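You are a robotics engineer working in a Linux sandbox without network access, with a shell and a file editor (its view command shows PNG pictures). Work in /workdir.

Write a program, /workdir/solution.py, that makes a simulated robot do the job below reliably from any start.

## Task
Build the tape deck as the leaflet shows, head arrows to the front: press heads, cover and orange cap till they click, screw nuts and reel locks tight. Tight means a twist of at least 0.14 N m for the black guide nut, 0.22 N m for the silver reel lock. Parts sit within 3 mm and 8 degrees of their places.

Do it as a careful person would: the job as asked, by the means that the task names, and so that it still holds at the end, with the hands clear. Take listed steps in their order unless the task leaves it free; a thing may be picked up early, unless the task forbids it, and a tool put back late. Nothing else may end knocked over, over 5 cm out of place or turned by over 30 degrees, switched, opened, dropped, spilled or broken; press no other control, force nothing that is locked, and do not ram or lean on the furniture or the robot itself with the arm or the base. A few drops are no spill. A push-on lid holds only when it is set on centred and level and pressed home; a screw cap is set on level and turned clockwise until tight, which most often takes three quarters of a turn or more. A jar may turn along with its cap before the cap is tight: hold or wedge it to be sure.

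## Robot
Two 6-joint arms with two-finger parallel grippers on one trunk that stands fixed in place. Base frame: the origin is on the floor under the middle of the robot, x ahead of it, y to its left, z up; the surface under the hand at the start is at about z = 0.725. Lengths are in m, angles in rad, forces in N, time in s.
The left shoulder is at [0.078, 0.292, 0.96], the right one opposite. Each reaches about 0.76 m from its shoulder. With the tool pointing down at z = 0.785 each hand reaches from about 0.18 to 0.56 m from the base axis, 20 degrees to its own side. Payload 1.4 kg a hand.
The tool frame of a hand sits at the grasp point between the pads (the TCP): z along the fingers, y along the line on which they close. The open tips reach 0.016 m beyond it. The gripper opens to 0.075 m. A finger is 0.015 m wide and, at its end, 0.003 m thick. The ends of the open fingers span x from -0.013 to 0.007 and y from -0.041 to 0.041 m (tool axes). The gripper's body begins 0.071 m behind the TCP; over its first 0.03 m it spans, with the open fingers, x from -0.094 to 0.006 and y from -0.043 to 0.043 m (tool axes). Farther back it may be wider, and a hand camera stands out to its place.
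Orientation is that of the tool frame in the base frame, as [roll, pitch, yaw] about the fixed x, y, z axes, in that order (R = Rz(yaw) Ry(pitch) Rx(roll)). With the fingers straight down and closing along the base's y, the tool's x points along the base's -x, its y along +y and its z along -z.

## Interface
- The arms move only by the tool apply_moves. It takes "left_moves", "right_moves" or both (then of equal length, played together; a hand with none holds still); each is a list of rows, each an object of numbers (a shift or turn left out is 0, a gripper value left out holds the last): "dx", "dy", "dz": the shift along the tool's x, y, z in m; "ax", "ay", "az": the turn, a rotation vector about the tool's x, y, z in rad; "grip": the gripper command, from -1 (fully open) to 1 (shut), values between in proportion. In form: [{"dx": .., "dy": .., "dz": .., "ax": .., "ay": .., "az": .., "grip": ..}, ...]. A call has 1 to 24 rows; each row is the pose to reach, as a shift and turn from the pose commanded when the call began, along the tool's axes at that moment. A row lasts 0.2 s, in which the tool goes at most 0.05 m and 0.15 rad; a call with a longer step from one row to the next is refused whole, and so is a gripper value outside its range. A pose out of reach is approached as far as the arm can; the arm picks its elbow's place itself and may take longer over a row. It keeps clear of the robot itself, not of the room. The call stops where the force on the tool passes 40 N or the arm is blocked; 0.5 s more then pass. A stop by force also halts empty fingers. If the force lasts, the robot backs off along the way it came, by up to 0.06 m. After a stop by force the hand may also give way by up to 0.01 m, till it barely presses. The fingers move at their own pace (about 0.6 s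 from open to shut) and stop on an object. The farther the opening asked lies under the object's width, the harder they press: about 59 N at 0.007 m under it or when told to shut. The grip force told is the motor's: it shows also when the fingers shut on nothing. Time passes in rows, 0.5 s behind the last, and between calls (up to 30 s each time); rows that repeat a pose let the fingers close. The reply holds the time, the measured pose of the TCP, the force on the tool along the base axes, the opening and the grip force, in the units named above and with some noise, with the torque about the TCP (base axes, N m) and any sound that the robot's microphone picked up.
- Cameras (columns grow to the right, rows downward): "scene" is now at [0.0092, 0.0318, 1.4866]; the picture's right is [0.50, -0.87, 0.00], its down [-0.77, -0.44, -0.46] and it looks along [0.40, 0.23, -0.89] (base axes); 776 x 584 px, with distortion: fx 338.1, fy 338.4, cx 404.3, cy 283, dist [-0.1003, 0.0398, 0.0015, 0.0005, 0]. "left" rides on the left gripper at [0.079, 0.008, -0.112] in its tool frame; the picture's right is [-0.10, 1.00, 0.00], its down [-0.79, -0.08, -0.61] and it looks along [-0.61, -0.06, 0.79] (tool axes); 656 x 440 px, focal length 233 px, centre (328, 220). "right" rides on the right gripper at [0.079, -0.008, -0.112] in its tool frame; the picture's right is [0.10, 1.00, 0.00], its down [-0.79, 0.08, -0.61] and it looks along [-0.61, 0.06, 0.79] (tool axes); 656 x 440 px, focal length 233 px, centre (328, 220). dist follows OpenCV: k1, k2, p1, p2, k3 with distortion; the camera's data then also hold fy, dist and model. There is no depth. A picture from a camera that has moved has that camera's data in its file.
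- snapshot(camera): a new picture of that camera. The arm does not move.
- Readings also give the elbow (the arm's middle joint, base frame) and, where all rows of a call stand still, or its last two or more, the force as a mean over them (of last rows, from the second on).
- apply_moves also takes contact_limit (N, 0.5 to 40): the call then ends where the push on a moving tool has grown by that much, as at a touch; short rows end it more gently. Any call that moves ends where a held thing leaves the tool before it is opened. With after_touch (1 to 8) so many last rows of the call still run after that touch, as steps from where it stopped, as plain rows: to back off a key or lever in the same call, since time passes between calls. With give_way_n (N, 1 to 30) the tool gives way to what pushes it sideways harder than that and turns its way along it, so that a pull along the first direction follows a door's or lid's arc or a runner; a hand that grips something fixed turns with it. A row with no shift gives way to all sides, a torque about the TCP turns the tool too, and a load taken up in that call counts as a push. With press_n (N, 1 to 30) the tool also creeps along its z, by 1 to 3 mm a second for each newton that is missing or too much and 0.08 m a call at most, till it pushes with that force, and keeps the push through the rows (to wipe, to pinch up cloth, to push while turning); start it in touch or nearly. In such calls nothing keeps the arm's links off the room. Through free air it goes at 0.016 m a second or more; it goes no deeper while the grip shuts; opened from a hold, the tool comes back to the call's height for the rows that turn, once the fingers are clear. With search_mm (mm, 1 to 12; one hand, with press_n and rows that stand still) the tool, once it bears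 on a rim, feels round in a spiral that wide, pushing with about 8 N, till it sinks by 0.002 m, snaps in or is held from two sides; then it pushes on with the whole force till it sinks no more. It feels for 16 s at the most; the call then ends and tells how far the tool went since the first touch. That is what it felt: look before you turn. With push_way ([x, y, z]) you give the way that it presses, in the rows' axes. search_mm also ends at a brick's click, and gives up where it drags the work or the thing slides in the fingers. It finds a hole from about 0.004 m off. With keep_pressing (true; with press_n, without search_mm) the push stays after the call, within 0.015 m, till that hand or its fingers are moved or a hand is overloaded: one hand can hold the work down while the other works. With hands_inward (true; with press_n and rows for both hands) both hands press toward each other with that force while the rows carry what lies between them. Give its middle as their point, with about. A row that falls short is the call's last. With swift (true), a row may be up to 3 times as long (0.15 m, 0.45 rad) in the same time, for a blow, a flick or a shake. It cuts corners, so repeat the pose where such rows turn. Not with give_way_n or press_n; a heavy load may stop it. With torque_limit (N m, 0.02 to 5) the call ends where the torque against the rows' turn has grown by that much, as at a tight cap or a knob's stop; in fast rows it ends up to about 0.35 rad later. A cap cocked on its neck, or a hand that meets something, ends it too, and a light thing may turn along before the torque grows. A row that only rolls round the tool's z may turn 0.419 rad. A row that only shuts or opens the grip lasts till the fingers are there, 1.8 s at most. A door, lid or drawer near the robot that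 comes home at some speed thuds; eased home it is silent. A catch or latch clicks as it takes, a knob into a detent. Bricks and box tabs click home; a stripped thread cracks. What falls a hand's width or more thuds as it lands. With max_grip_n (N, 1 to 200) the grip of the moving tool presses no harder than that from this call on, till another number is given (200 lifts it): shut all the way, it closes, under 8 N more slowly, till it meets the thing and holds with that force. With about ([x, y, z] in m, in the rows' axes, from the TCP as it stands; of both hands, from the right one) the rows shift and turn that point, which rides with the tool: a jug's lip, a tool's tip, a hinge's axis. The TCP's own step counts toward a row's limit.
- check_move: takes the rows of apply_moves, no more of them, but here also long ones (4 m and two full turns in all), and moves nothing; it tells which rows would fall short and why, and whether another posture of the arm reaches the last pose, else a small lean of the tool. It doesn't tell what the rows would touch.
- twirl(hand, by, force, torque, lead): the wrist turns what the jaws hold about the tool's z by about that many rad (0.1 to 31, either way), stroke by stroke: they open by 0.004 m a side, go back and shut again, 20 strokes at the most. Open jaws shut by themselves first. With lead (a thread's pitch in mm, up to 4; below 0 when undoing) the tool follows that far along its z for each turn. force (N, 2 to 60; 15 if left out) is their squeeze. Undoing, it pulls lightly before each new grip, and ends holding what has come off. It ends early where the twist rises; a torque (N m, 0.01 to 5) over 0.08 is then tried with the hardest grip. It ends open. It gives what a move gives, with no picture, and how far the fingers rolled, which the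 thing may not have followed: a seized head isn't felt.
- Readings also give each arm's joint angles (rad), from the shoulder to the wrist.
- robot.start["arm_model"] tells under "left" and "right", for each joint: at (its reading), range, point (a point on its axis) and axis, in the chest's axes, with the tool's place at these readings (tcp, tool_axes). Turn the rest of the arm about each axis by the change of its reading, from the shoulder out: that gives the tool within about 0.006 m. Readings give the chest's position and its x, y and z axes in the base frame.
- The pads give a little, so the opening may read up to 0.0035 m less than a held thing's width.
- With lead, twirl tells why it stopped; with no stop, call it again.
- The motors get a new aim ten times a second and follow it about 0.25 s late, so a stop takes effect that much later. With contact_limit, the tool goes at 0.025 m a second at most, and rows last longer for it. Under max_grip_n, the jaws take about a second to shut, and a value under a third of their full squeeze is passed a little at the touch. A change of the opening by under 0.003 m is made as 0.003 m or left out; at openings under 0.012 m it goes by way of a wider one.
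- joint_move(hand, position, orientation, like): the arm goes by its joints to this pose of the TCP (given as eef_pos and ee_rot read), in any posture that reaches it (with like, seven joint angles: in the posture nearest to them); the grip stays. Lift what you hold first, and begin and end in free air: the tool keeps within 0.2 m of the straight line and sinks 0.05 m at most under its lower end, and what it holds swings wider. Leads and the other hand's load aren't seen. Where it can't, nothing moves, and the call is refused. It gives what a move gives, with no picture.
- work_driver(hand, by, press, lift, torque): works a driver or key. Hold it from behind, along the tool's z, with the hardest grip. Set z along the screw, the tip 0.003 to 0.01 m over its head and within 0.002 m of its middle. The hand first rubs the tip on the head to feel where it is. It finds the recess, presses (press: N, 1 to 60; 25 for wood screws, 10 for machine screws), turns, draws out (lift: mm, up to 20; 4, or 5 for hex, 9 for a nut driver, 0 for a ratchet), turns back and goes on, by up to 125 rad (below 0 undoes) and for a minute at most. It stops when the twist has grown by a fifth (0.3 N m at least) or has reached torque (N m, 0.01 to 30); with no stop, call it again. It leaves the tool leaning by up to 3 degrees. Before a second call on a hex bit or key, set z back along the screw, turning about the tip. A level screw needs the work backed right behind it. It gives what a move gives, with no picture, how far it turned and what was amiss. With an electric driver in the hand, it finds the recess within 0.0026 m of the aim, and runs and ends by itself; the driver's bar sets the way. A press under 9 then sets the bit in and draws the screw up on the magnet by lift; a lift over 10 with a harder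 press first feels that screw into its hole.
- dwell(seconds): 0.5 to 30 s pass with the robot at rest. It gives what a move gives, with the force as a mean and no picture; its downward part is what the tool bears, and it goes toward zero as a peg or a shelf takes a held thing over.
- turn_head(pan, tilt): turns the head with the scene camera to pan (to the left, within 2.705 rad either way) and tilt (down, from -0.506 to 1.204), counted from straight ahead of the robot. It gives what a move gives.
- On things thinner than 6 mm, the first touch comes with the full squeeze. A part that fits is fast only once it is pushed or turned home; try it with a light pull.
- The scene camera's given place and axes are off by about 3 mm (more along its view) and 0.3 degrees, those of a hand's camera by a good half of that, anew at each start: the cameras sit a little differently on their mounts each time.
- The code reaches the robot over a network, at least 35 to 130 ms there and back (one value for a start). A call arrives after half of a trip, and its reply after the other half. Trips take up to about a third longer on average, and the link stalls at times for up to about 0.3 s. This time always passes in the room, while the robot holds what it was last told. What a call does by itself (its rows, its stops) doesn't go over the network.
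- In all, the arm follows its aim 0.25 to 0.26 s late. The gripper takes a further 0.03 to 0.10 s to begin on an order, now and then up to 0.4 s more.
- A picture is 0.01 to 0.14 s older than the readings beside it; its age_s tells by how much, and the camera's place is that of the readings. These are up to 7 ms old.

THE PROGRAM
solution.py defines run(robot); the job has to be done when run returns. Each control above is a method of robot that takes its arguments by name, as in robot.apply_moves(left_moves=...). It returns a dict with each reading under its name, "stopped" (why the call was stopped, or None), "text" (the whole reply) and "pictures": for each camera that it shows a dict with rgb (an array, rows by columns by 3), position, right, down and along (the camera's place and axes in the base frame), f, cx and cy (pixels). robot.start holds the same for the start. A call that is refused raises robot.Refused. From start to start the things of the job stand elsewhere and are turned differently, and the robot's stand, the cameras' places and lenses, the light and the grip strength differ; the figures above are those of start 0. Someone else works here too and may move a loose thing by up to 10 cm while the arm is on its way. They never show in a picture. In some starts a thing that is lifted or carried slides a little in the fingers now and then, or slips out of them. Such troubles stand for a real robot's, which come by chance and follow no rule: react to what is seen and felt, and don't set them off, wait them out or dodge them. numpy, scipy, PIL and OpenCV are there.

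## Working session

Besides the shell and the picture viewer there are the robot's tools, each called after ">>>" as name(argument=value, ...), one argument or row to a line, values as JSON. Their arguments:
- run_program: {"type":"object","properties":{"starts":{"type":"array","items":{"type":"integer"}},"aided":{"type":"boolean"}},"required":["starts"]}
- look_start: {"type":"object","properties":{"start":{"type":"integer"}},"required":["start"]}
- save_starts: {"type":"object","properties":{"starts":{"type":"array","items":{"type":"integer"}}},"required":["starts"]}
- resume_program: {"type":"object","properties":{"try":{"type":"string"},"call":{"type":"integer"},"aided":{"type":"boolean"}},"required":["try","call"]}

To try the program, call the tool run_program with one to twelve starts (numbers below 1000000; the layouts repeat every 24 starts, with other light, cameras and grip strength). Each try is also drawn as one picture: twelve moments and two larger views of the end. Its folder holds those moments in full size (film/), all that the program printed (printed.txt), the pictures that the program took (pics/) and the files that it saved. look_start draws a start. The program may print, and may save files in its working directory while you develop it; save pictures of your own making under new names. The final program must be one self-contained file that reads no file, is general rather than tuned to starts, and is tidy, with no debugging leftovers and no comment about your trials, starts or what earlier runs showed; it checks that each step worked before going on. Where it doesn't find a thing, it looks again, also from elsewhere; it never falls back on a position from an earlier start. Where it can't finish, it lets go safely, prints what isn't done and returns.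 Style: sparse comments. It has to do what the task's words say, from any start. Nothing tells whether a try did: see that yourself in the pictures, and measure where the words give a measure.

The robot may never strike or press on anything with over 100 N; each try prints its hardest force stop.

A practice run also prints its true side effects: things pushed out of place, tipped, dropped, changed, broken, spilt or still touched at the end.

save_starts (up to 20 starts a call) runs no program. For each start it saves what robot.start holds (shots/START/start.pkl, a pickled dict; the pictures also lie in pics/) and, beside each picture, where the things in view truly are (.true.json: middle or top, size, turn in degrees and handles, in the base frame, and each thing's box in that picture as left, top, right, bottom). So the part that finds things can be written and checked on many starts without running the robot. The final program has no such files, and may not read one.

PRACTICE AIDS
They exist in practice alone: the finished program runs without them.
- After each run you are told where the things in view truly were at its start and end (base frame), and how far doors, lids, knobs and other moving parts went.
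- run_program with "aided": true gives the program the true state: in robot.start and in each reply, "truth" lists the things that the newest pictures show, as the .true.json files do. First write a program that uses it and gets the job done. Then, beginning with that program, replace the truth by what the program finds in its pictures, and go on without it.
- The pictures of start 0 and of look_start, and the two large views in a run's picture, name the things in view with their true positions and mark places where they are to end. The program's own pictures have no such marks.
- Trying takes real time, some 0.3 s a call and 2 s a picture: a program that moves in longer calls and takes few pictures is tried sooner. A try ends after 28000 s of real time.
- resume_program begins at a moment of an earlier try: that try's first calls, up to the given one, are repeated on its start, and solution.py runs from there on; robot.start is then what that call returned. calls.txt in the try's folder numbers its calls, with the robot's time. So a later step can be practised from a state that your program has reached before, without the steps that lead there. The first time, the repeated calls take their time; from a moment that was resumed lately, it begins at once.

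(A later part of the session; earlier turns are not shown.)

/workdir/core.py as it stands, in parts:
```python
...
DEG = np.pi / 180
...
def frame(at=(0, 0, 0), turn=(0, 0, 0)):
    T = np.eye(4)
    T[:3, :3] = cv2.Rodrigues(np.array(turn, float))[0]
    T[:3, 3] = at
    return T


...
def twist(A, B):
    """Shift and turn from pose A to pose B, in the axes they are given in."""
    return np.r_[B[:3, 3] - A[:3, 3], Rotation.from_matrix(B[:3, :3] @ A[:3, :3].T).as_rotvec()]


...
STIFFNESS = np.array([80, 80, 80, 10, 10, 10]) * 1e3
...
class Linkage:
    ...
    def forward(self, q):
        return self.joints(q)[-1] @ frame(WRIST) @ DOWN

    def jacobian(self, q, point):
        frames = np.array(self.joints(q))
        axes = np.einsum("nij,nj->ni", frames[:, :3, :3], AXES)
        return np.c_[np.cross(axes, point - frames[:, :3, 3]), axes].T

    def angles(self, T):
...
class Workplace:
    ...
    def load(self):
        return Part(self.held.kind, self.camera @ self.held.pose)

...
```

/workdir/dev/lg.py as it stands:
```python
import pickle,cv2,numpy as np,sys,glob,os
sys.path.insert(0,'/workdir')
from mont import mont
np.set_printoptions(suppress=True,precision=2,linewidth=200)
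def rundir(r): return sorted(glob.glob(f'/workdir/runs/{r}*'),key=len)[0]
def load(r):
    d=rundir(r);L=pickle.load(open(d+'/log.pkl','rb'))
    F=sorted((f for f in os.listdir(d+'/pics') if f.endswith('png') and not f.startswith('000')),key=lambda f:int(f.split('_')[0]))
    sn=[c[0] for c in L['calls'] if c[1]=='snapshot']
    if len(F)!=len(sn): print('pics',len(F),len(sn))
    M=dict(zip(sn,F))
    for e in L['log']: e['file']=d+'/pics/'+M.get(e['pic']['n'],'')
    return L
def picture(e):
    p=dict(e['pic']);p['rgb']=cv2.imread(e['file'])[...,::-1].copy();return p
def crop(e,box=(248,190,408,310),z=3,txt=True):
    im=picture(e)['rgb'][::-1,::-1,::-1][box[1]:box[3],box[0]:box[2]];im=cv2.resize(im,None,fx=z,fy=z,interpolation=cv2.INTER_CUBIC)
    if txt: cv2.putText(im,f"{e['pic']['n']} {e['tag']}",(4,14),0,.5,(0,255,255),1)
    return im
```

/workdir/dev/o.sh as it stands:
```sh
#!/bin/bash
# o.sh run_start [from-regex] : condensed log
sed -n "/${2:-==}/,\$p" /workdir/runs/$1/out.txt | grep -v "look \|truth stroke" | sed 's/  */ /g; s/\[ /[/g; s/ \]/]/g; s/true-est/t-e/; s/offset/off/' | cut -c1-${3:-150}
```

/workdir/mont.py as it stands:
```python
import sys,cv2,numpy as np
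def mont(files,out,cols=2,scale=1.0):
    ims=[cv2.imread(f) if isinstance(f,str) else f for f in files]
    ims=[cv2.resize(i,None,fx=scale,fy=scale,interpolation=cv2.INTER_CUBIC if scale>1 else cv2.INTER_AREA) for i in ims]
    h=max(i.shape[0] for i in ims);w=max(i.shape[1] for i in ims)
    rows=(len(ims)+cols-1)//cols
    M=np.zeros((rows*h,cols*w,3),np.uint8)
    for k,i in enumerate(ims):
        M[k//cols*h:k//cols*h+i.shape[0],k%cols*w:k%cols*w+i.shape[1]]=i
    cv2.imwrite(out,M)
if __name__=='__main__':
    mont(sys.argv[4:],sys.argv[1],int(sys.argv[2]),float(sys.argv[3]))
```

```bash
cd /workdir && dev/o.sh 013_start2 == 140 | grep -v " lead " | awk '!/ load /|| NR%2==0'; cat > /tmp/k.py <<'E'
import sys;sys.path.insert(0,'/workdir/dev')
from lg import *
from core import *
lk=Linkage('left')
def rp(r): return frame(np.array(r['left_eef_pos'])*1e3,Rotation.from_euler('xyz',r['left_ee_rot']).as_rotvec())
for run in ['013_start2','013_start3','011_start7','011_start12']:
  L=load(run); C={c[0]:c for c in L['calls']}; A=[];B=[];E=[]
  for e in L['log']:
    n=e['pic']['n']
    if 'aim' in e and C[n-1][1]=='apply_moves' and 'left_moves' in C[n-1][2]:
        r=C[n-1][3]; T=rp(r); qm=lk.angles(T); lag=lk.angles(e['aim'])-qm
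        w=np.r_[r['left_contact_force'],np.array(r['left_ft_torque'])*1e3]
        est=-w@lk.jacobian(qm,T[:3,3])/STIFFNESS
        A.append(lag);B.append(est);E.append(twist(e['aim'],lk.forward(qm+est))/[1,1,1,DEG,DEG,DEG])
  A,B,E=map(np.array,(A,B,E)); print(run,len(A),'slope',((A*B).sum(0)/(A*A).sum(0)),'mean',E.mean(0),'sd',E.std(0))
print({k:v for k,v in r.items() if k!='text'})
E
python /tmp/k.py
```

```text
24 == 7 brass spacer clock 65.8 cpu 22.27
27 inspect 0.90 moved [3.3 -2.7 0.8] t-e [-3.4 -1.9 -0.6] yaw 107 tilt 0/0 []
27 plan True [415. 705. 731.] pitch 14.97 take 21.67 32.0 [49. 71. -45. -41. 0. -4.] place 32.63 32.0 [14. 31. 15. -60. 2. 0.]
32 load 0.73 change [-0.8 -0.3 -0.3] t-e [-2.2 -2. -1.7] yaw 108 tilt 0/0 off 
32 picked 13.6 tool-take [0.64 -0.53 -0.6]
34 load 0.72 change [-0.1 -0. 0.] t-e [-0.3 -0.1 0.3] yaw 108 tilt 0/0 off [-1.4 -0.9 59.7]
38 load 0.76 change [-0. -0. -0.1] t-e [-0. -0.4 0.2] yaw 108 tilt 0/0 off [-0.8 0.4 39.8]
42 load 0.8 change [-0. -0. -0.1] t-e [-0.7 0.2 0.2] yaw 107 tilt 0/0 off [1.9 -0.2 41.8]
46 load 0.78 change [-0. 0. -0.1] t-e [-0.7 0. -0.4] yaw 108 tilt 0/0 off [-0.1 1. 42.4]
47 PECK [0. 0. 0.] depth 13.67 off [0.07 0.2 21.33] F [0. 0.3 1.5]
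48 truth peck [0.1 0. 22.] 78 0
49 lowered [0.36 0.75 -0.4] [0.9 0.1 3.2]
51 SITS brass spacer 0.54 [-0.08 0.14 -0.31] truth (array([-0., 0., 0.]), 168, 0)
51 == 9 guide roller clock 110.5 cpu 25.04
54 inspect 0.96 moved [1.2 0.4 2.8] t-e [2.8 3.9 -2.6] yaw 88 tilt 0/0 [('silver reel lock', 0.33)]
54 plan True [347. -118. 736.] pitch 0.11 take 25.98 44.0 [-60. 68. -37. -30. 1. -90.] place 33.88 44.0 [14. 44. -8. -35. 1. 0.]
62 load 0.36 change [0.4 -0.1 -0.1] t-e [1.9 2.4 -3.8] yaw 87 tilt 0/1 off 
62 picked 24.8 tool-take [-0.33 0.13 1.78]
65 load 0.78 change [-0. 0.2 0.1] t-e [0.2 -0.2 -0.9] yaw 87 tilt 0/0 off [0. -2.8 50.9]
69 load 0.84 change [0. 0. -0.] t-e [0.5 -0.7 -0.6] yaw 87 tilt 0/0 off [-0.3 0.7 30.6]
73 load 0.83 change [-0. -0. 0.] t-e [-0.4 -0.1 -0.5] yaw 87 tilt 0/0 off [0.5 0.1 32.5]
74 PECK [0. 0. 0.] depth 15.65 off [-0.23 -0.82 9.35] F [1.2 0.8 1.8]
75 truth peck [0. -1. 9.] -108 0
76 lowered [0.03 -0.62 0.57] [2.9 1.2 3.9]
78 SITS guide roller 0.74 [0.07 -0.26 0.81] truth (array([-0., -1., 0.]), -18, 0)
78 == 1 red record head clock 155.7 cpu 26.66
80 inspect 0.98 moved [-0.1 -2.8 0.2] t-e [-0.3 -0.2 -1.] yaw 1 tilt 0/0 []
80 plan True [513. 585. 748.] pitch 20.01 take 27.16 36.0 [34. 66. -39. -40. -14. -49.] place 32.61 36.0 [-1. 24. 23. -67. 1. 0.]
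91 load 0.94 change [-0.3 0.3 -0.1] t-e [0.5 0. 0.3] yaw 1 tilt 0/0 off 
91 picked 17.1 tool-take [-1.1 -0.02 -0.33]
93 load 1.0 change [0.1 0.1 -0.1] t-e [-0.8 -0.4 0.1] yaw 1 tilt 1/2 off [-2. 0.3 51.4]
97 load 1.0 change [0. -0. 0.] t-e [-0.8 0.1 0.1] yaw -0 tilt 0/1 off [-0.2 -0.2 10.4]
98 PECK [0. 0. 0.] depth -0.0 off [-0.92 0.68 6.] F [-1.7 -0.6 5.2]
99 truth peck [-2. 0. 5.5] -90 0
102 PRESS (14, 20) [14.8, 20.2, 0.6] '' [-1.2 0.47 5.82]
104 load 1.0 change [-0.1 0. 0.] t-e [-0.4 -0.1 0.6] yaw -0 tilt 0/1 off [-1.6 2.1 12.]
108 load 1.0 change [-0. 0. 0.] t-e [-0.7 0.3 0.2] yaw 0 tilt 1/1 off [-0.2 -1.4 12.3]
112 load 1.0 change [0. 0. -0.] t-e [-1.1 -0.2 -0.1] yaw 0 tilt 1/1 off [0.2 0.2 10.6]
113 PECK [0. 0. 0.] depth 0.4 off [1.04 -0.3 5.6] F [-0.9 0.7 4.]
114 truth peck [0.1 -0. 5.5] -90 1
115 !! apply_moves None {'heard': 'snap'}
116 PRESS (14, 20) [10.2, 1.5] 'snap' [0.95 0.98 -0.13]
118 SITS red record head 1.0 [0.01 0.03 0.47] truth (array([-0. , 0. , -0.5]), 0, 0)
119 END 217.8 28.89
013_start2 44 slope [ 0.26  0.24  0.41 -2.23  0.94  0.56] mean [ 1.61 -1.94  2.43 -0.53 -0.49  0.13] sd [17.25 11.89  6.85  2.74  4.17  0.55]
013_start3 94 slope [0.64 0.46 0.01 2.09 1.49 0.01] mean [ 0.21 -0.28  0.97 -0.21 -0.14  0.15] sd [16.76  6.34  8.38  1.51  4.03  0.48]
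011_start7 57 slope [ 0.26 -0.22  0.12 -0.54  0.39  0.14] mean [ 1.12  0.17  0.73 -0.02 -0.34  0.12] sd [16.9   9.62  7.26  2.4   4.07  0.47]
011_start12 63 slope [ 0.18  0.13  0.06  0.   -0.75  1.26] mean [ 2.52 -0.28  1.08 -0.11 -0.55  0.16] sd [19.55  8.63  5.2   1.98  5.04  0.42]
{'stopped': None, 'clock': 313.2, 'left_eef_pos': [0.4694, -0.028, 0.8808], 'left_ee_rot': [-3.129, 0.496, 2.526], 'left_contact_force': [1.8, -2.1, -0.3], 'left_mean force': [3.19, -2.85, 0.17], 'left_ft_torque': [0.06, 0.07, 0.04], 'left_finger_gap': 0.0351, 'left_gripper_force': 0.0, 'left_joint angles': [0.675, 0.749, 0.0, 1.222, 0.674, 1.588, 0.052], 'left_elbow': [0.2162, 0.1749, 1.1528], 'right_eef_pos': [0.1447, -0.6037, 1.1135], 'right_ee_rot': [-3.14, 0.698, 1.842], 'right_contact_force': [0.1, -0.7, 0.1], 'right_mean force': [0.22, -0.02, -0.04], 'right_ft_torque': [0.0, 0.01, -0.02], 'right_finger_gap': 0.075, 'right_gripper_force': 0.1, 'right_joint angles': [-1.297, -0.206, 0.0, 1.576, 1.072, 1.574, 0.002], 'right_elbow': [0.051, -0.267, 1.2178], "left joints allow a turn about the tool's z of": [2.094, -1.92], 'chest position': [0.0001, 0.0001, 0.9601], 'chest axes': [[1.0, 0.0, 0.0], [0.0, 1.0, 0.0], [0.0, 0.0, 1.0]], 'head pan, tilt': [0.471, 1.07]}
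```

```bash
cd /workdir && ls -la . src dev && cat build.sh && cat src/10_base.py src/20_models.py
```

```text
.:
total 368
drwxr-xr-x  9 agent agent   4096 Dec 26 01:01 .
drwxr-xr-x 22 root  root    4096 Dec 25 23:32 ..
-rwxr-xr-x  1 agent agent    228 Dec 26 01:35 build.sh
-rw-r--r--  1 agent agent 104608 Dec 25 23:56 cal.pkl
-rw-r--r--  1 agent agent    999 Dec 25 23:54 calib_data.py
-rw-r--r--  1 agent agent  74419 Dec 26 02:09 core.py
drwxr-xr-x  2 agent agent   4096 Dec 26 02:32 dev
-rw-r--r--  1 agent agent   8576 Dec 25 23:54 dm.py
-rw-r--r--  1 agent agent    655 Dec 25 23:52 dm2.py
-rw-r--r--  1 agent agent    602 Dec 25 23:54 dm3.py
-rw-r--r--  1 agent agent    439 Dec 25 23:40 geo.py
-rw-r--r--  1 agent agent   1971 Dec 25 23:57 kfit.py
-rw-r--r--  1 agent agent   2297 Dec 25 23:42 kin.py
-rw-r--r--  1 agent agent    618 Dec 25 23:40 mont.py
-rw-r--r--  1 agent agent   2015 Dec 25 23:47 ortho.py
drwxr-xr-x  2 agent agent   4096 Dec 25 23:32 pics
drwxr-xr-x 31 agent agent   4096 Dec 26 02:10 runs
-rw-r--r--  1 agent agent   5133 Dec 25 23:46 sfm.py
drwxr-xr-x 26 agent agent   4096 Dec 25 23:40 shots
-rw-r--r--  1 agent agent  84075 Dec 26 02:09 solution.py
drwxr-xr-x  2 agent agent   4096 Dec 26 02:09 src
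drwxr-xr-x  3 agent agent   4096 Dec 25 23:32 start0
-rw-r--r--  1 agent agent    903 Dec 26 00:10 t1.py
-rw-r--r--  1 agent agent    560 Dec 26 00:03 t2.py
-rw-r--r--  1 agent agent    706 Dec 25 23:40 tab.py
drwxr-xr-x  2 agent agent   4096 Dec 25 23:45 v

dev:
total 108
drwxr-xr-x 2 agent agent  4096 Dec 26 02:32 .
drwxr-xr-x 9 agent agent  4096 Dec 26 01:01 ..
-rw-r--r-- 1 agent agent  1152 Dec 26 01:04 crops.py
-rw-r--r-- 1 agent agent  1073 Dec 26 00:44 dyn.py
-rw-r--r-- 1 agent agent  1132 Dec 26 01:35 e3.py
-rw-r--r-- 1 agent agent  1344 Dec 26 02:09 e4.py
-rw-r--r-- 1 agent agent  9471 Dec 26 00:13 exp1.py
-rw-r--r-- 1 agent agent 12244 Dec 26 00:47 exp2.py
-rw-r--r-- 1 agent agent  2255 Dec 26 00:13 fake.py
-rw-r--r-- 1 agent agent  1012 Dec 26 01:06 lg.py
-rwxr-xr-x 1 agent agent   231 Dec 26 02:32 o.sh
-rw-r--r-- 1 agent agent   645 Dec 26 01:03 old.py
-rw-r--r-- 1 agent agent 20419 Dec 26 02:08 old_job.py
-rw-r--r-- 1 agent agent  2568 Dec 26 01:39 plans.py
-rw-r--r-- 1 agent agent   989 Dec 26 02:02 probe.py
-rw-r--r-- 1 agent agent  2885 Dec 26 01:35 rec.py
-rw-r--r-- 1 agent agent  1253 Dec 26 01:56 show.py
-rw-r--r-- 1 agent agent  5427 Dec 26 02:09 trace.py

src:
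total 96
drwxr-xr-x 2 agent agent  4096 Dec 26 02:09 .
drwxr-xr-x 9 agent agent  4096 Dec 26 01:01 ..
-rw-r--r-- 1 agent agent  4036 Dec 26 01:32 10_base.py
-rw-r--r-- 1 agent agent 13076 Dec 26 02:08 20_models.py
-rw-r--r-- 1 agent agent  9440 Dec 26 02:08 30_vision.py
-rw-r--r-- 1 agent agent  5849 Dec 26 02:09 35_search.py
-rw-r--r-- 1 agent agent 12164 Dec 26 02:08 40_arm.py
-rw-r--r-- 1 agent agent  8533 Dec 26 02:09 45_plan.py
-rw-r--r-- 1 agent agent 10479 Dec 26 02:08 50_look.py
-rw-r--r-- 1 agent agent 10842 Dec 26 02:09 60_job.py
#!/bin/bash
cd /workdir; cat src/[0-9]*.py > core.py
if [ -n "$1" ]; then cat core.py dev/rec.py dev/trace.py dev/$1.py > solution.py; else cp core.py solution.py; fi
python -c "import ast;ast.parse(open('solution.py').read())"
"""Builds the tape deck. Lengths are in mm, angles in rad, poses are 4x4 matrices in the base frame."""
import copy
from functools import cached_property

import cv2
import numpy as np
from scipy.ndimage import gaussian_filter1d
from scipy.spatial import ConvexHull
from scipy.spatial.transform import Rotation

DEG = np.pi / 180
UP = np.array([0., 0., 1.])
TABLE_Z, BOARD_Z, DECK_Z = 725., 737., 787.


class Setback(Exception):
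    """Something went wrong that another attempt may get past."""


# ---------------------------------------------------------------- geometry

def frame(at=(0, 0, 0), turn=(0, 0, 0)):
    T = np.eye(4)
    T[:3, :3] = cv2.Rodrigues(np.array(turn, float))[0]
    T[:3, 3] = at
    return T


def spin(angle, at=(0, 0, 0)):
    return frame(at, (0, 0, angle))


def inv(T):
    return np.linalg.inv(T)


def put(T, points):
    return np.asarray(points, float) @ T[:3, :3].T + T[:3, 3]


def twist(A, B):
    """Shift and turn from pose A to pose B, in the axes they are given in."""
    return np.r_[B[:3, 3] - A[:3, 3], Rotation.from_matrix(B[:3, :3] @ A[:3, :3].T).as_rotvec()]


def nudge(T, step):
    moved = frame(T[:3, 3] + step[:3], step[3:])
    moved[:3, :3] = moved[:3, :3] @ T[:3, :3]
    return moved


def lift(T, height):
    return frame((0, 0, height)) @ T


def swing(T, centre, turn):
    return frame(centre, turn) @ frame(-np.asarray(centre)) @ T


def norm(v):
    return np.linalg.norm(v, axis=-1)


def wrap(angle):
    return (angle + np.pi) % (2 * np.pi) - np.pi


def yaw_of(T):
    return np.arctan2(T[1, 0], T[0, 0])


def tilt_of(T):
    return np.arccos(np.clip(T[2, 2], -1, 1))


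def circle(n):
    a = (np.arange(n) + .5) * 2 * np.pi / n
    return np.c_[np.cos(a), np.sin(a), np.zeros(n)]


def corners(xs, ys, zs):
    return np.array([(x, y, z) for x in xs for y in ys for z in zs], float)


class Solids:
    """Convex pieces, as bounding planes and as points on their edges."""
    FACES = 20

    def __init__(self, planes=None, points=None):
        self.planes = np.zeros((0, self.FACES, 4)) if planes is None else planes
        self.points = np.zeros((0, 3)) if points is None else points

    @classmethod
    def hull(cls, points):
        points = np.asarray(points, float)
        planes = np.unique(ConvexHull(points).equations.round(4), axis=0)
        on = np.abs(points @ planes[:, :3].T + planes[:, 3]) < .05
        outline = [points]
        for i, j in zip(*np.nonzero(np.triu(on.astype(int) @ on.T >= 2, 1))):
            outline.append(np.linspace(points[i], points[j], int(norm(points[i] - points[j]) / 14) + 2)[1:-1])
        return cls(np.resize(planes, (1, cls.FACES, 4)), np.vstack(outline))

    def __add__(self, other):
        return Solids(np.concatenate([self.planes, other.planes]), np.vstack([self.points, other.points]))

    def at(self, T):
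        return Solids(self.planes @ inv(T), put(T, self.points))

    def distance(self, points):
        if not len(self.planes) or not len(points):
            return np.inf
        return (self.planes[..., :3] @ points.T + self.planes[..., 3:]).max(1).min()

    def clearance(self, other):
        return min(self.distance(other.points), other.distance(self.points))

    def top(self, points):
        """The height of the highest piece over or under each point."""
        heights = np.zeros(len(points))
        for planes in self.planes:
            rise = planes[:, 2] + 1e-9
            cut = -(points[:, :2] @ planes[:, :2].T + planes[:, 3]) / rise
            high, low = cut[:, rise > 0].min(1), cut[:, rise < 0].max(1)
            heights = np.where(high > low, np.maximum(heights, high), heights)
        return heights

    def hides(self, eye, points, margin):
        start = (self.planes[..., :3] @ eye + self.planes[..., 3] - margin)[..., None]
        slope = self.planes[..., :3] @ (points - eye).T + 1e-9
        cut = -start / slope
        enter = np.where(slope < 0, cut, 0).max(1)
        return (enter < np.minimum(np.where(slope > 0, cut, 1).min(1), 1)).any(0)



# ---------------------------------------------------------------- shapes

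# How the colour changes across an edge, from its outer to its inner side.
ANY = np.zeros(3)
BRIGHT = np.array([.3, .5, .2])
DARK = -BRIGHT
WARM = np.array([1., 0., -1.])
RED = np.array([1., -1., 0.])

# Hues as log(red / green) and log(green / blue), in light under which the deck's top has the colour SLATE.
HUES = {"grey": (.05, .06), "slate": (-.04, -.03), "board": (-.28, .22), "wood": (.19, .35), "green": (-.6, .52),
        "red": (1.05, .14), "brass": (.25, .68), "orange": (.6, .62), "brown": (.4, .3), "pink": (.55, .1),
        "teal": (-.7, -.05)}
METALS = ("grey", "steel", "brass")  # they mirror the ground unless they face up
SLATE = np.array([87., 91., 94.])


class Shape:
    """Solids, with the edges (point, tangent, outward, tint, spread) and painted faces that a camera finds."""

    def __init__(self):
        self.solids = Solids()
        self.edges = np.zeros((0, 13))
        self.faces = {}
        self.drums = []
        self.words = []

    @staticmethod
    def rows(points, tangent, out, tint, spread):
        n = len(points)
        return np.column_stack([points] + [np.broadcast_to(v, (n, 3)) for v in (tangent, out, tint)]
                               + [np.full(n, spread)])

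    @classmethod
    def stretch(cls, a, b, out, tint, spread, n):
        a, b = np.array(a, float), np.array(b, float)
        return cls.rows(a + (np.arange(n)[:, None] + .5) / n * (b - a), (b - a) / norm(b - a), out, tint, spread)

    def line(self, a, b, out, tint, n, spread=1.):
        self.edges = np.vstack([self.edges, self.stretch(a, b, out, tint, spread, n)])

    def outline(self, points, z, tint, step, spread=1.):
        """A closed polygon, counter-clockwise."""
        points = np.c_[points, np.full(len(points), z)]
        for a, b in zip(points, np.roll(points, -1, 0)):
            along = (b - a) / norm(b - a)
            self.line(a + along, b - along, np.cross(along, UP), tint, max(1, round(norm(b - a) / step)), spread)

    def ring(self, r, z, tint, at=(0, 0), n=32, spread=1.):
        out = circle(n)
        self.edges = np.vstack([self.edges, self.rows(r * out + (*at, z), np.cross(UP, out), out, tint, spread)])

    def face(self, paint, points, normal=UP):
        rows = np.c_[points, np.broadcast_to(normal, np.shape(points))]
        self.faces[paint] = np.vstack([self.faces.get(paint, np.zeros((0, 6))), rows])

    def drum(self, r, low, high, sides=None, at=(0, 0)):
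        self.solids += Solids.hull(np.vstack([r * circle(16) + (*at, z) for z in (low, high)]))
        if sides is not None:
            self.drums.append((np.array([*at, 0.]), r, low, high, sides))

    def block(self, xs, ys, zs):
        self.solids += Solids.hull(corners(xs, ys, zs))

    def seen_from(self, eye):
        edges = [self.edges]
        for centre, r, low, high, tint in self.drums:
            d = (eye - centre)[:2]
            if norm(d) > max(1.2 * r, .25 * abs(eye[2] - high)):
                for side in (1, -1):
                    a = np.arctan2(d[1], d[0]) + side * np.arccos(r / norm(d))
                    out = np.array([np.cos(a), np.sin(a), 0])
                    foot = centre + r * out
                    edges.append(self.stretch(foot + (low + 1.5) * UP, foot + (high - 1.5) * UP, out, tint, 1.3,
                                              max(2, round((high - low) / 3.5))))
        return np.vstack(edges)


def rectangle(x0, x1, y0, y1):
    return [(x0, y0), (x1, y0), (x1, y1), (x0, y1)]


# Places on the deck: x to the right and y to the back as seen from its front, z up from its top.
PEGS = [(-60, -70), (-30, -70), (0, -70)]
COVER_PINS = [(-79, -70), (19, -70)]
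CAPSTAN, PINCH_PIN = (56, -58), (64, -86)
POSTS = [(-130, -72), (130, -72)]
SPINDLES = [(-83, 45), (83, 45)]
PAINT = .7


def deck_shape():
    s = Shape()
    s.block((-173, 173), (-124, 118.4), (BOARD_Z - DECK_Z, PAINT))
    s.face("slate", np.vstack([corners(range(-156, 157, 12), (0, 111), [PAINT]),
                               corners((-158, 158), range(-104, 112, 12), [PAINT])]))
    s.face("orange", corners(range(-160, 161, 10), [-113], [PAINT]))
    s.line((-160, -115.2, PAINT), (160, -115.2, PAINT), (0, -1, 0), WARM, 40)
    s.line((-160, -111, PAINT), (160, -111, PAINT), (0, 1, 0), WARM, 40)
    s.line((-160, 118.4, PAINT), (160, 118.4, PAINT), (0, 1, 0), ANY, 30, 1.5)
    for side in (1, -1):
        s.line((165 * side, -107, PAINT), (165 * side, 113, PAINT), (-side, 0, 0), WARM, 30, 1.5)
    for at in SPINDLES:
        s.drum(29.8, 0, 11.7, at=at)
        s.face("black", 24 * circle(12) + (*at, 11.7))
        s.ring(29.8, PAINT, DARK, at, 36)
        s.ring(29.8, 11.7, DARK, at, 36)
        s.drum(3.8, 12, 44, ANY, at)
    for at in POSTS:
        s.drum(2.9, 0, 35, ANY, at)
    s.block((-85.6, 25.8), (-88.8, -51.2), (0, 6))
    s.outline(rectangle(-85.6, 25.8, -88.8, -51.2), 6, BRIGHT, 5, 1.5)
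    for x, y in PEGS:
        s.block((x - 4.9, x + 4.9), (y - 5.9, y + 5.9), (6, 12.2))
        s.outline(rectangle(x - 4.9, x + 4.9, y - 5.9, y + 5.9), 12.2, ANY, 3.5)
    for at in COVER_PINS:
        s.drum(2.45, 6, 15, ANY, at)
    s.drum(9.7, 0, 6, at=CAPSTAN)
    s.ring(9.7, 5.9, WARM, CAPSTAN, 20)
    s.drum(2.9, 6, 30, ANY, CAPSTAN)
    s.block((57, 102), (-92, -78), (0, 7))
    s.drum(2.9, 7, 32, ANY, PINCH_PIN)
    # lettering: its centre of brightness and half size
    s.words = [(-96.25, -28.7, 18, 7), (99.6, -28.9, 21, 7), (-60, -97.9, 15, 6.5), (-30.75, -97.8, 11, 6.5),
               (-.7, -97.8, 13, 6.5), (1.4, 103.8, 21, 9)]
    return s


def board_shape():
    s = Shape()
    s.block((-150, 150), (-350, 350), (-40, 0))
    s.outline(rectangle(-148.5, 148.5, -348.5, 348.5), 0, -RED, 8)
    return s


DECK, BOARD = deck_shape(), board_shape()
TABLE = Solids.hull(corners((100, 1200), (-1200, 1200), (TABLE_Z - 100, TABLE_Z)))
BODY = Solids.hull(corners((0, 170), (-470, 470), (600, 870))) + Solids.hull(corners((0, 125), (-470, 470), (870, 1100)))
STAND = Solids.hull([(x + 172 + z / 5, y, z) for x in (0, 100) for y in (-260, 260) for z in (-12, 300)])

FINGER = [(-7.5, 0, 16), (7, 0, 16), (-7.5, 3, 16), (7, 3, 16), (7, 0, -57), (7, 20, -57), (7, 20, -48),
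          (-55, 0, -32), (-78, 0, -45), (-78, 0, -57), (-78, 20, -57), (-78, 20, -48)]
FINGERS = [Solids.hull(np.array(FINGER) * (1, side, 1)) for side in (1, -1)]
PALM = (Solids.hull(corners((-94, 6), (-46, 46), (-100, -57)))
        + Solids.hull(corners((-74, -14), (-30, 30), (-240, -100))))
CAMERA_BOX = Solids.hull(corners((0, 98), (-22, 22), (-135, -105)))


def gripper(opening):
    return FINGERS[0].at(frame((0, opening / 2, 0))) + FINGERS[1].at(frame((0, -opening / 2, 0))) + PALM


def head_shape(paint):
    s = Shape()
    plan = [(8.9, 10.7), (-8.9, 10.7), (-8.9, -8), (-5, -10.1), (0, -10.7), (5, -10.1), (8.9, -8)]
    s.solids += Solids.hull([(x, y, z) for x, y in plan for z in (0, 20.8)])
    for z, way in ((0, -1), (20.8, 1)):
        s.outline(plan, z, ANY, 3, 1.5)
        s.face(paint, np.vstack([corners((-7, 7), (-6, 0, 5), [z]), corners((-6, 0, 6), [8.5], [z])]), way * UP)
        s.face(paint, corners([8.9 * way], (-5, 1, 8), (3, 10, 18)), (way, 0, 0))
        s.face(paint, corners((-6, 6), [10.3 * way], (3, 10, 18)), (0, way, 0))
    for x, y in plan[:3] + plan[-1:]:
        s.line((x, y, 2), (x, y, 19), (np.sign(x), np.sign(y), 0), ANY, 5, 1.5)
    s.outline([(4.3, 2.7), (-4.3, 2.7), (0, -7.3)], 21, BRIGHT, 1.6, .7)
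    s.face("steel", [(-1.3, .7, 21), (1.3, .7, 21), (0, -.5, 21), (0, -2.5, 21)])
    s.outline(rectangle(-5.5, 5.5, -6.5, 6.5), 0, DARK, 2.5)
    return s


def cover_shape():
    s = Shape()
    s.block((-56, 56), (-19, 19), (20, 28))
    s.outline(rectangle(-56, 56, -19, 19), 28, ANY, 5, 1.8)
    s.outline(rectangle(-50, 50, -3, 3), 28, WARM, 4)
    s.face("grey", corners(range(-52, 53, 13), (-14, 14), [28]))
    s.face("orange", corners(range(-48, 49, 8), [0], [28]))
    for x in (-1, 1):
        s.line((50 * x, -2, 28), (50 * x, 2, 28), (x, 0, 0), WARM, 4)
        s.drum(5, 0, 20, ANY, (49 * x, 0))
    return s


def round_shape(r, height, paint, tint=ANY, bore=None):
    s = Shape()
    s.drum(r, 0, height, tint)
    s.face(paint, np.vstack([r * circle(12) + (0, 0, z * height) for z in (.25, .75)]), np.vstack([circle(12)] * 2))
    for z, way in ((0, -1), (height, 1)):
        s.ring(r, z, tint, spread=1 if z else 1.5)
        s.face(paint, (r * .75 if bore is None else max(r * .75, (r + bore) / 2)) * circle(12) + (0, 0, z), way * UP)
        if bore:
            s.ring(bore, z, DARK, n=16, spread=1.3)
    if not bore:
        s.face("plain", 3.8 * circle(8) + (0, 0, height))
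        s.ring(3.5, 0, ANY, n=16)
    return s


def pinch_shape():
    s = round_shape(14, 14, "black", bore=3.4)
    for z, way in ((0, -1), (14, 1)):
        s.ring(7, z, WARM, n=24)
        s.face("brass", 5.3 * circle(8) + (0, 0, z), way * UP)
    return s


def roller_shape():
    s = Shape()
    s.drum(10, 2, 14, ANY)
    s.face("steel", np.vstack([10 * circle(12) + (0, 0, z) for z in (5, 11)]), np.vstack([circle(12)] * 2))
    for inner, outer, way in ((2, 0, -1), (14, 16, 1)):
        s.drum(13, *sorted((inner, outer)))
        s.ring(13, outer, ANY)
        s.ring(13, inner, ANY, spread=1.8)
        s.ring(3.7, outer, DARK, n=16, spread=.8)
        s.face("steel", 9.5 * circle(12) + (0, 0, outer), way * UP)
    return s


def reel_shape(paint):
    s = Shape()
    s.drum(63.5, 0, 10)
    s.ring(63.5, 10, ANY, n=80, spread=1.5)
    s.face(paint, 58.5 * circle(24) + (0, 0, 10))
    s.drum(18, 10, 22, DARK)
    s.face("black", 13 * circle(12) + (0, 0, 22))
    s.ring(18, 10, DARK)
    s.ring(18, 22, DARK)
    s.ring(4.3, 22, DARK, n=16)
    return s


class Kind:
    """A sort of part. Its frame lies in the middle of its foot, with the deck's axes once it is in place."""

    def __init__(self, name, shape, size, tips, turns=None, reversible=False, topples=True):
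        self.name, self.shape, self.size = name, shape, np.array(size, float)
        self.middle = self.size[2] / 2 * UP
        self.tips = tips  # how far above the foot the fingertips stay
        self.turns = turns  # the turns about its axis that leave it the same; all if None
        self.reversible = reversible
        self.radius = norm(shape.solids.points[:, :2]).max()
        yaws = np.arange(0, 360, 15) * DEG
        self.standing = [np.eye(4)] if turns is None else [spin(yaw) for yaw in yaws[:24 // len(turns)]]
        if not topples:
            tips = []
        elif turns is None:
            tips = [(0, 90, 0), (0, 45, 0)]
        else:
            tips = [(0, 90, 0), (0, -90, 0), (90, 0, 0), (-90, 0, 0), (0, 180, 0)]
        self.fallen = [spin(yaw) @ frame(turn=np.array(tip) * DEG) for tip in tips for yaw in yaws]
        if topples and turns is None and not reversible:
            self.fallen.append(frame(turn=(0, np.pi, 0)))


ERASE, RECORD, PLAYBACK = (Kind(f"{paint} {name} head", head_shape(paint), (18, 21.5, 21), 9, [0])
                           for paint, name in (("black", "erase"), ("red", "record"), ("green", "playback")))
COVER = Kind("head cover", cover_shape(), (112, 38, 28), 16, [0, np.pi], topples=False)
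SLEEVE = Kind("capstan sleeve", round_shape(6.1, 22, "grey", bore=3.4), (12, 12, 22), 8, reversible=True)
PINCH = Kind("rubber pinch roller", pinch_shape(), (28, 28, 14), 3, reversible=True)
CAP = Kind("orange roller cap", round_shape(9.6, 10, "orange", RED), (19, 19, 10), 2.5)
SPACER = Kind("brass spacer", round_shape(7, 10, "brass", bore=3.4), (14, 14, 10), 2, reversible=True)
ROLLER = Kind("guide roller", roller_shape(), (26, 26, 16), 1, reversible=True)
NUT = Kind("black guide nut", round_shape(12.4, 13, "black", DARK), (25, 25, 13), 4)
SILVER_REEL = Kind("full silver reel", reel_shape("steel"), (36, 36, 22), 11.5, topples=False)
GOLD_REEL = Kind("empty gold reel", reel_shape("brass"), (36, 36, 22), 11.5, topples=False)
LOCK = Kind("silver reel lock", round_shape(15.4, 14, "steel"), (31, 31, 14), 4)


class Step:
    """A part's place on the deck, the length of the pin that stands above it, and how the part is fixed."""

    def __init__(self, kind, at, seat, pin, fixing=None, torque=0):
        self.kind, self.seat, self.pin, self.fixing, self.torque = kind, frame((*at, seat)), pin, fixing, torque


LEAFLET = ([Step(kind, at, 6, 6, "click") for kind, at in zip((ERASE, RECORD, PLAYBACK), PEGS)]
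           + [Step(COVER, np.mean(COVER_PINS, 0), 6, 9, "click"),
              Step(SLEEVE, CAPSTAN, 6, 24), Step(PINCH, PINCH_PIN, 10, 22), Step(CAP, PINCH_PIN, 24, 8, "click")]
           + [Step(SPACER, at, 0, 35) for at in POSTS] + [Step(ROLLER, at, 10, 25) for at in POSTS]
           + [Step(NUT, at, 26, 9, "screw", .14) for at in POSTS]
           + [Step(kind, at, 12, 32) for kind, at in zip((SILVER_REEL, GOLD_REEL), SPINDLES)]
           + [Step(LOCK, at, 34, 10, "screw", .22) for at in SPINDLES])
KINDS = sorted({step.kind for step in LEAFLET}, key=lambda kind: (-kind.radius, kind.name))
```

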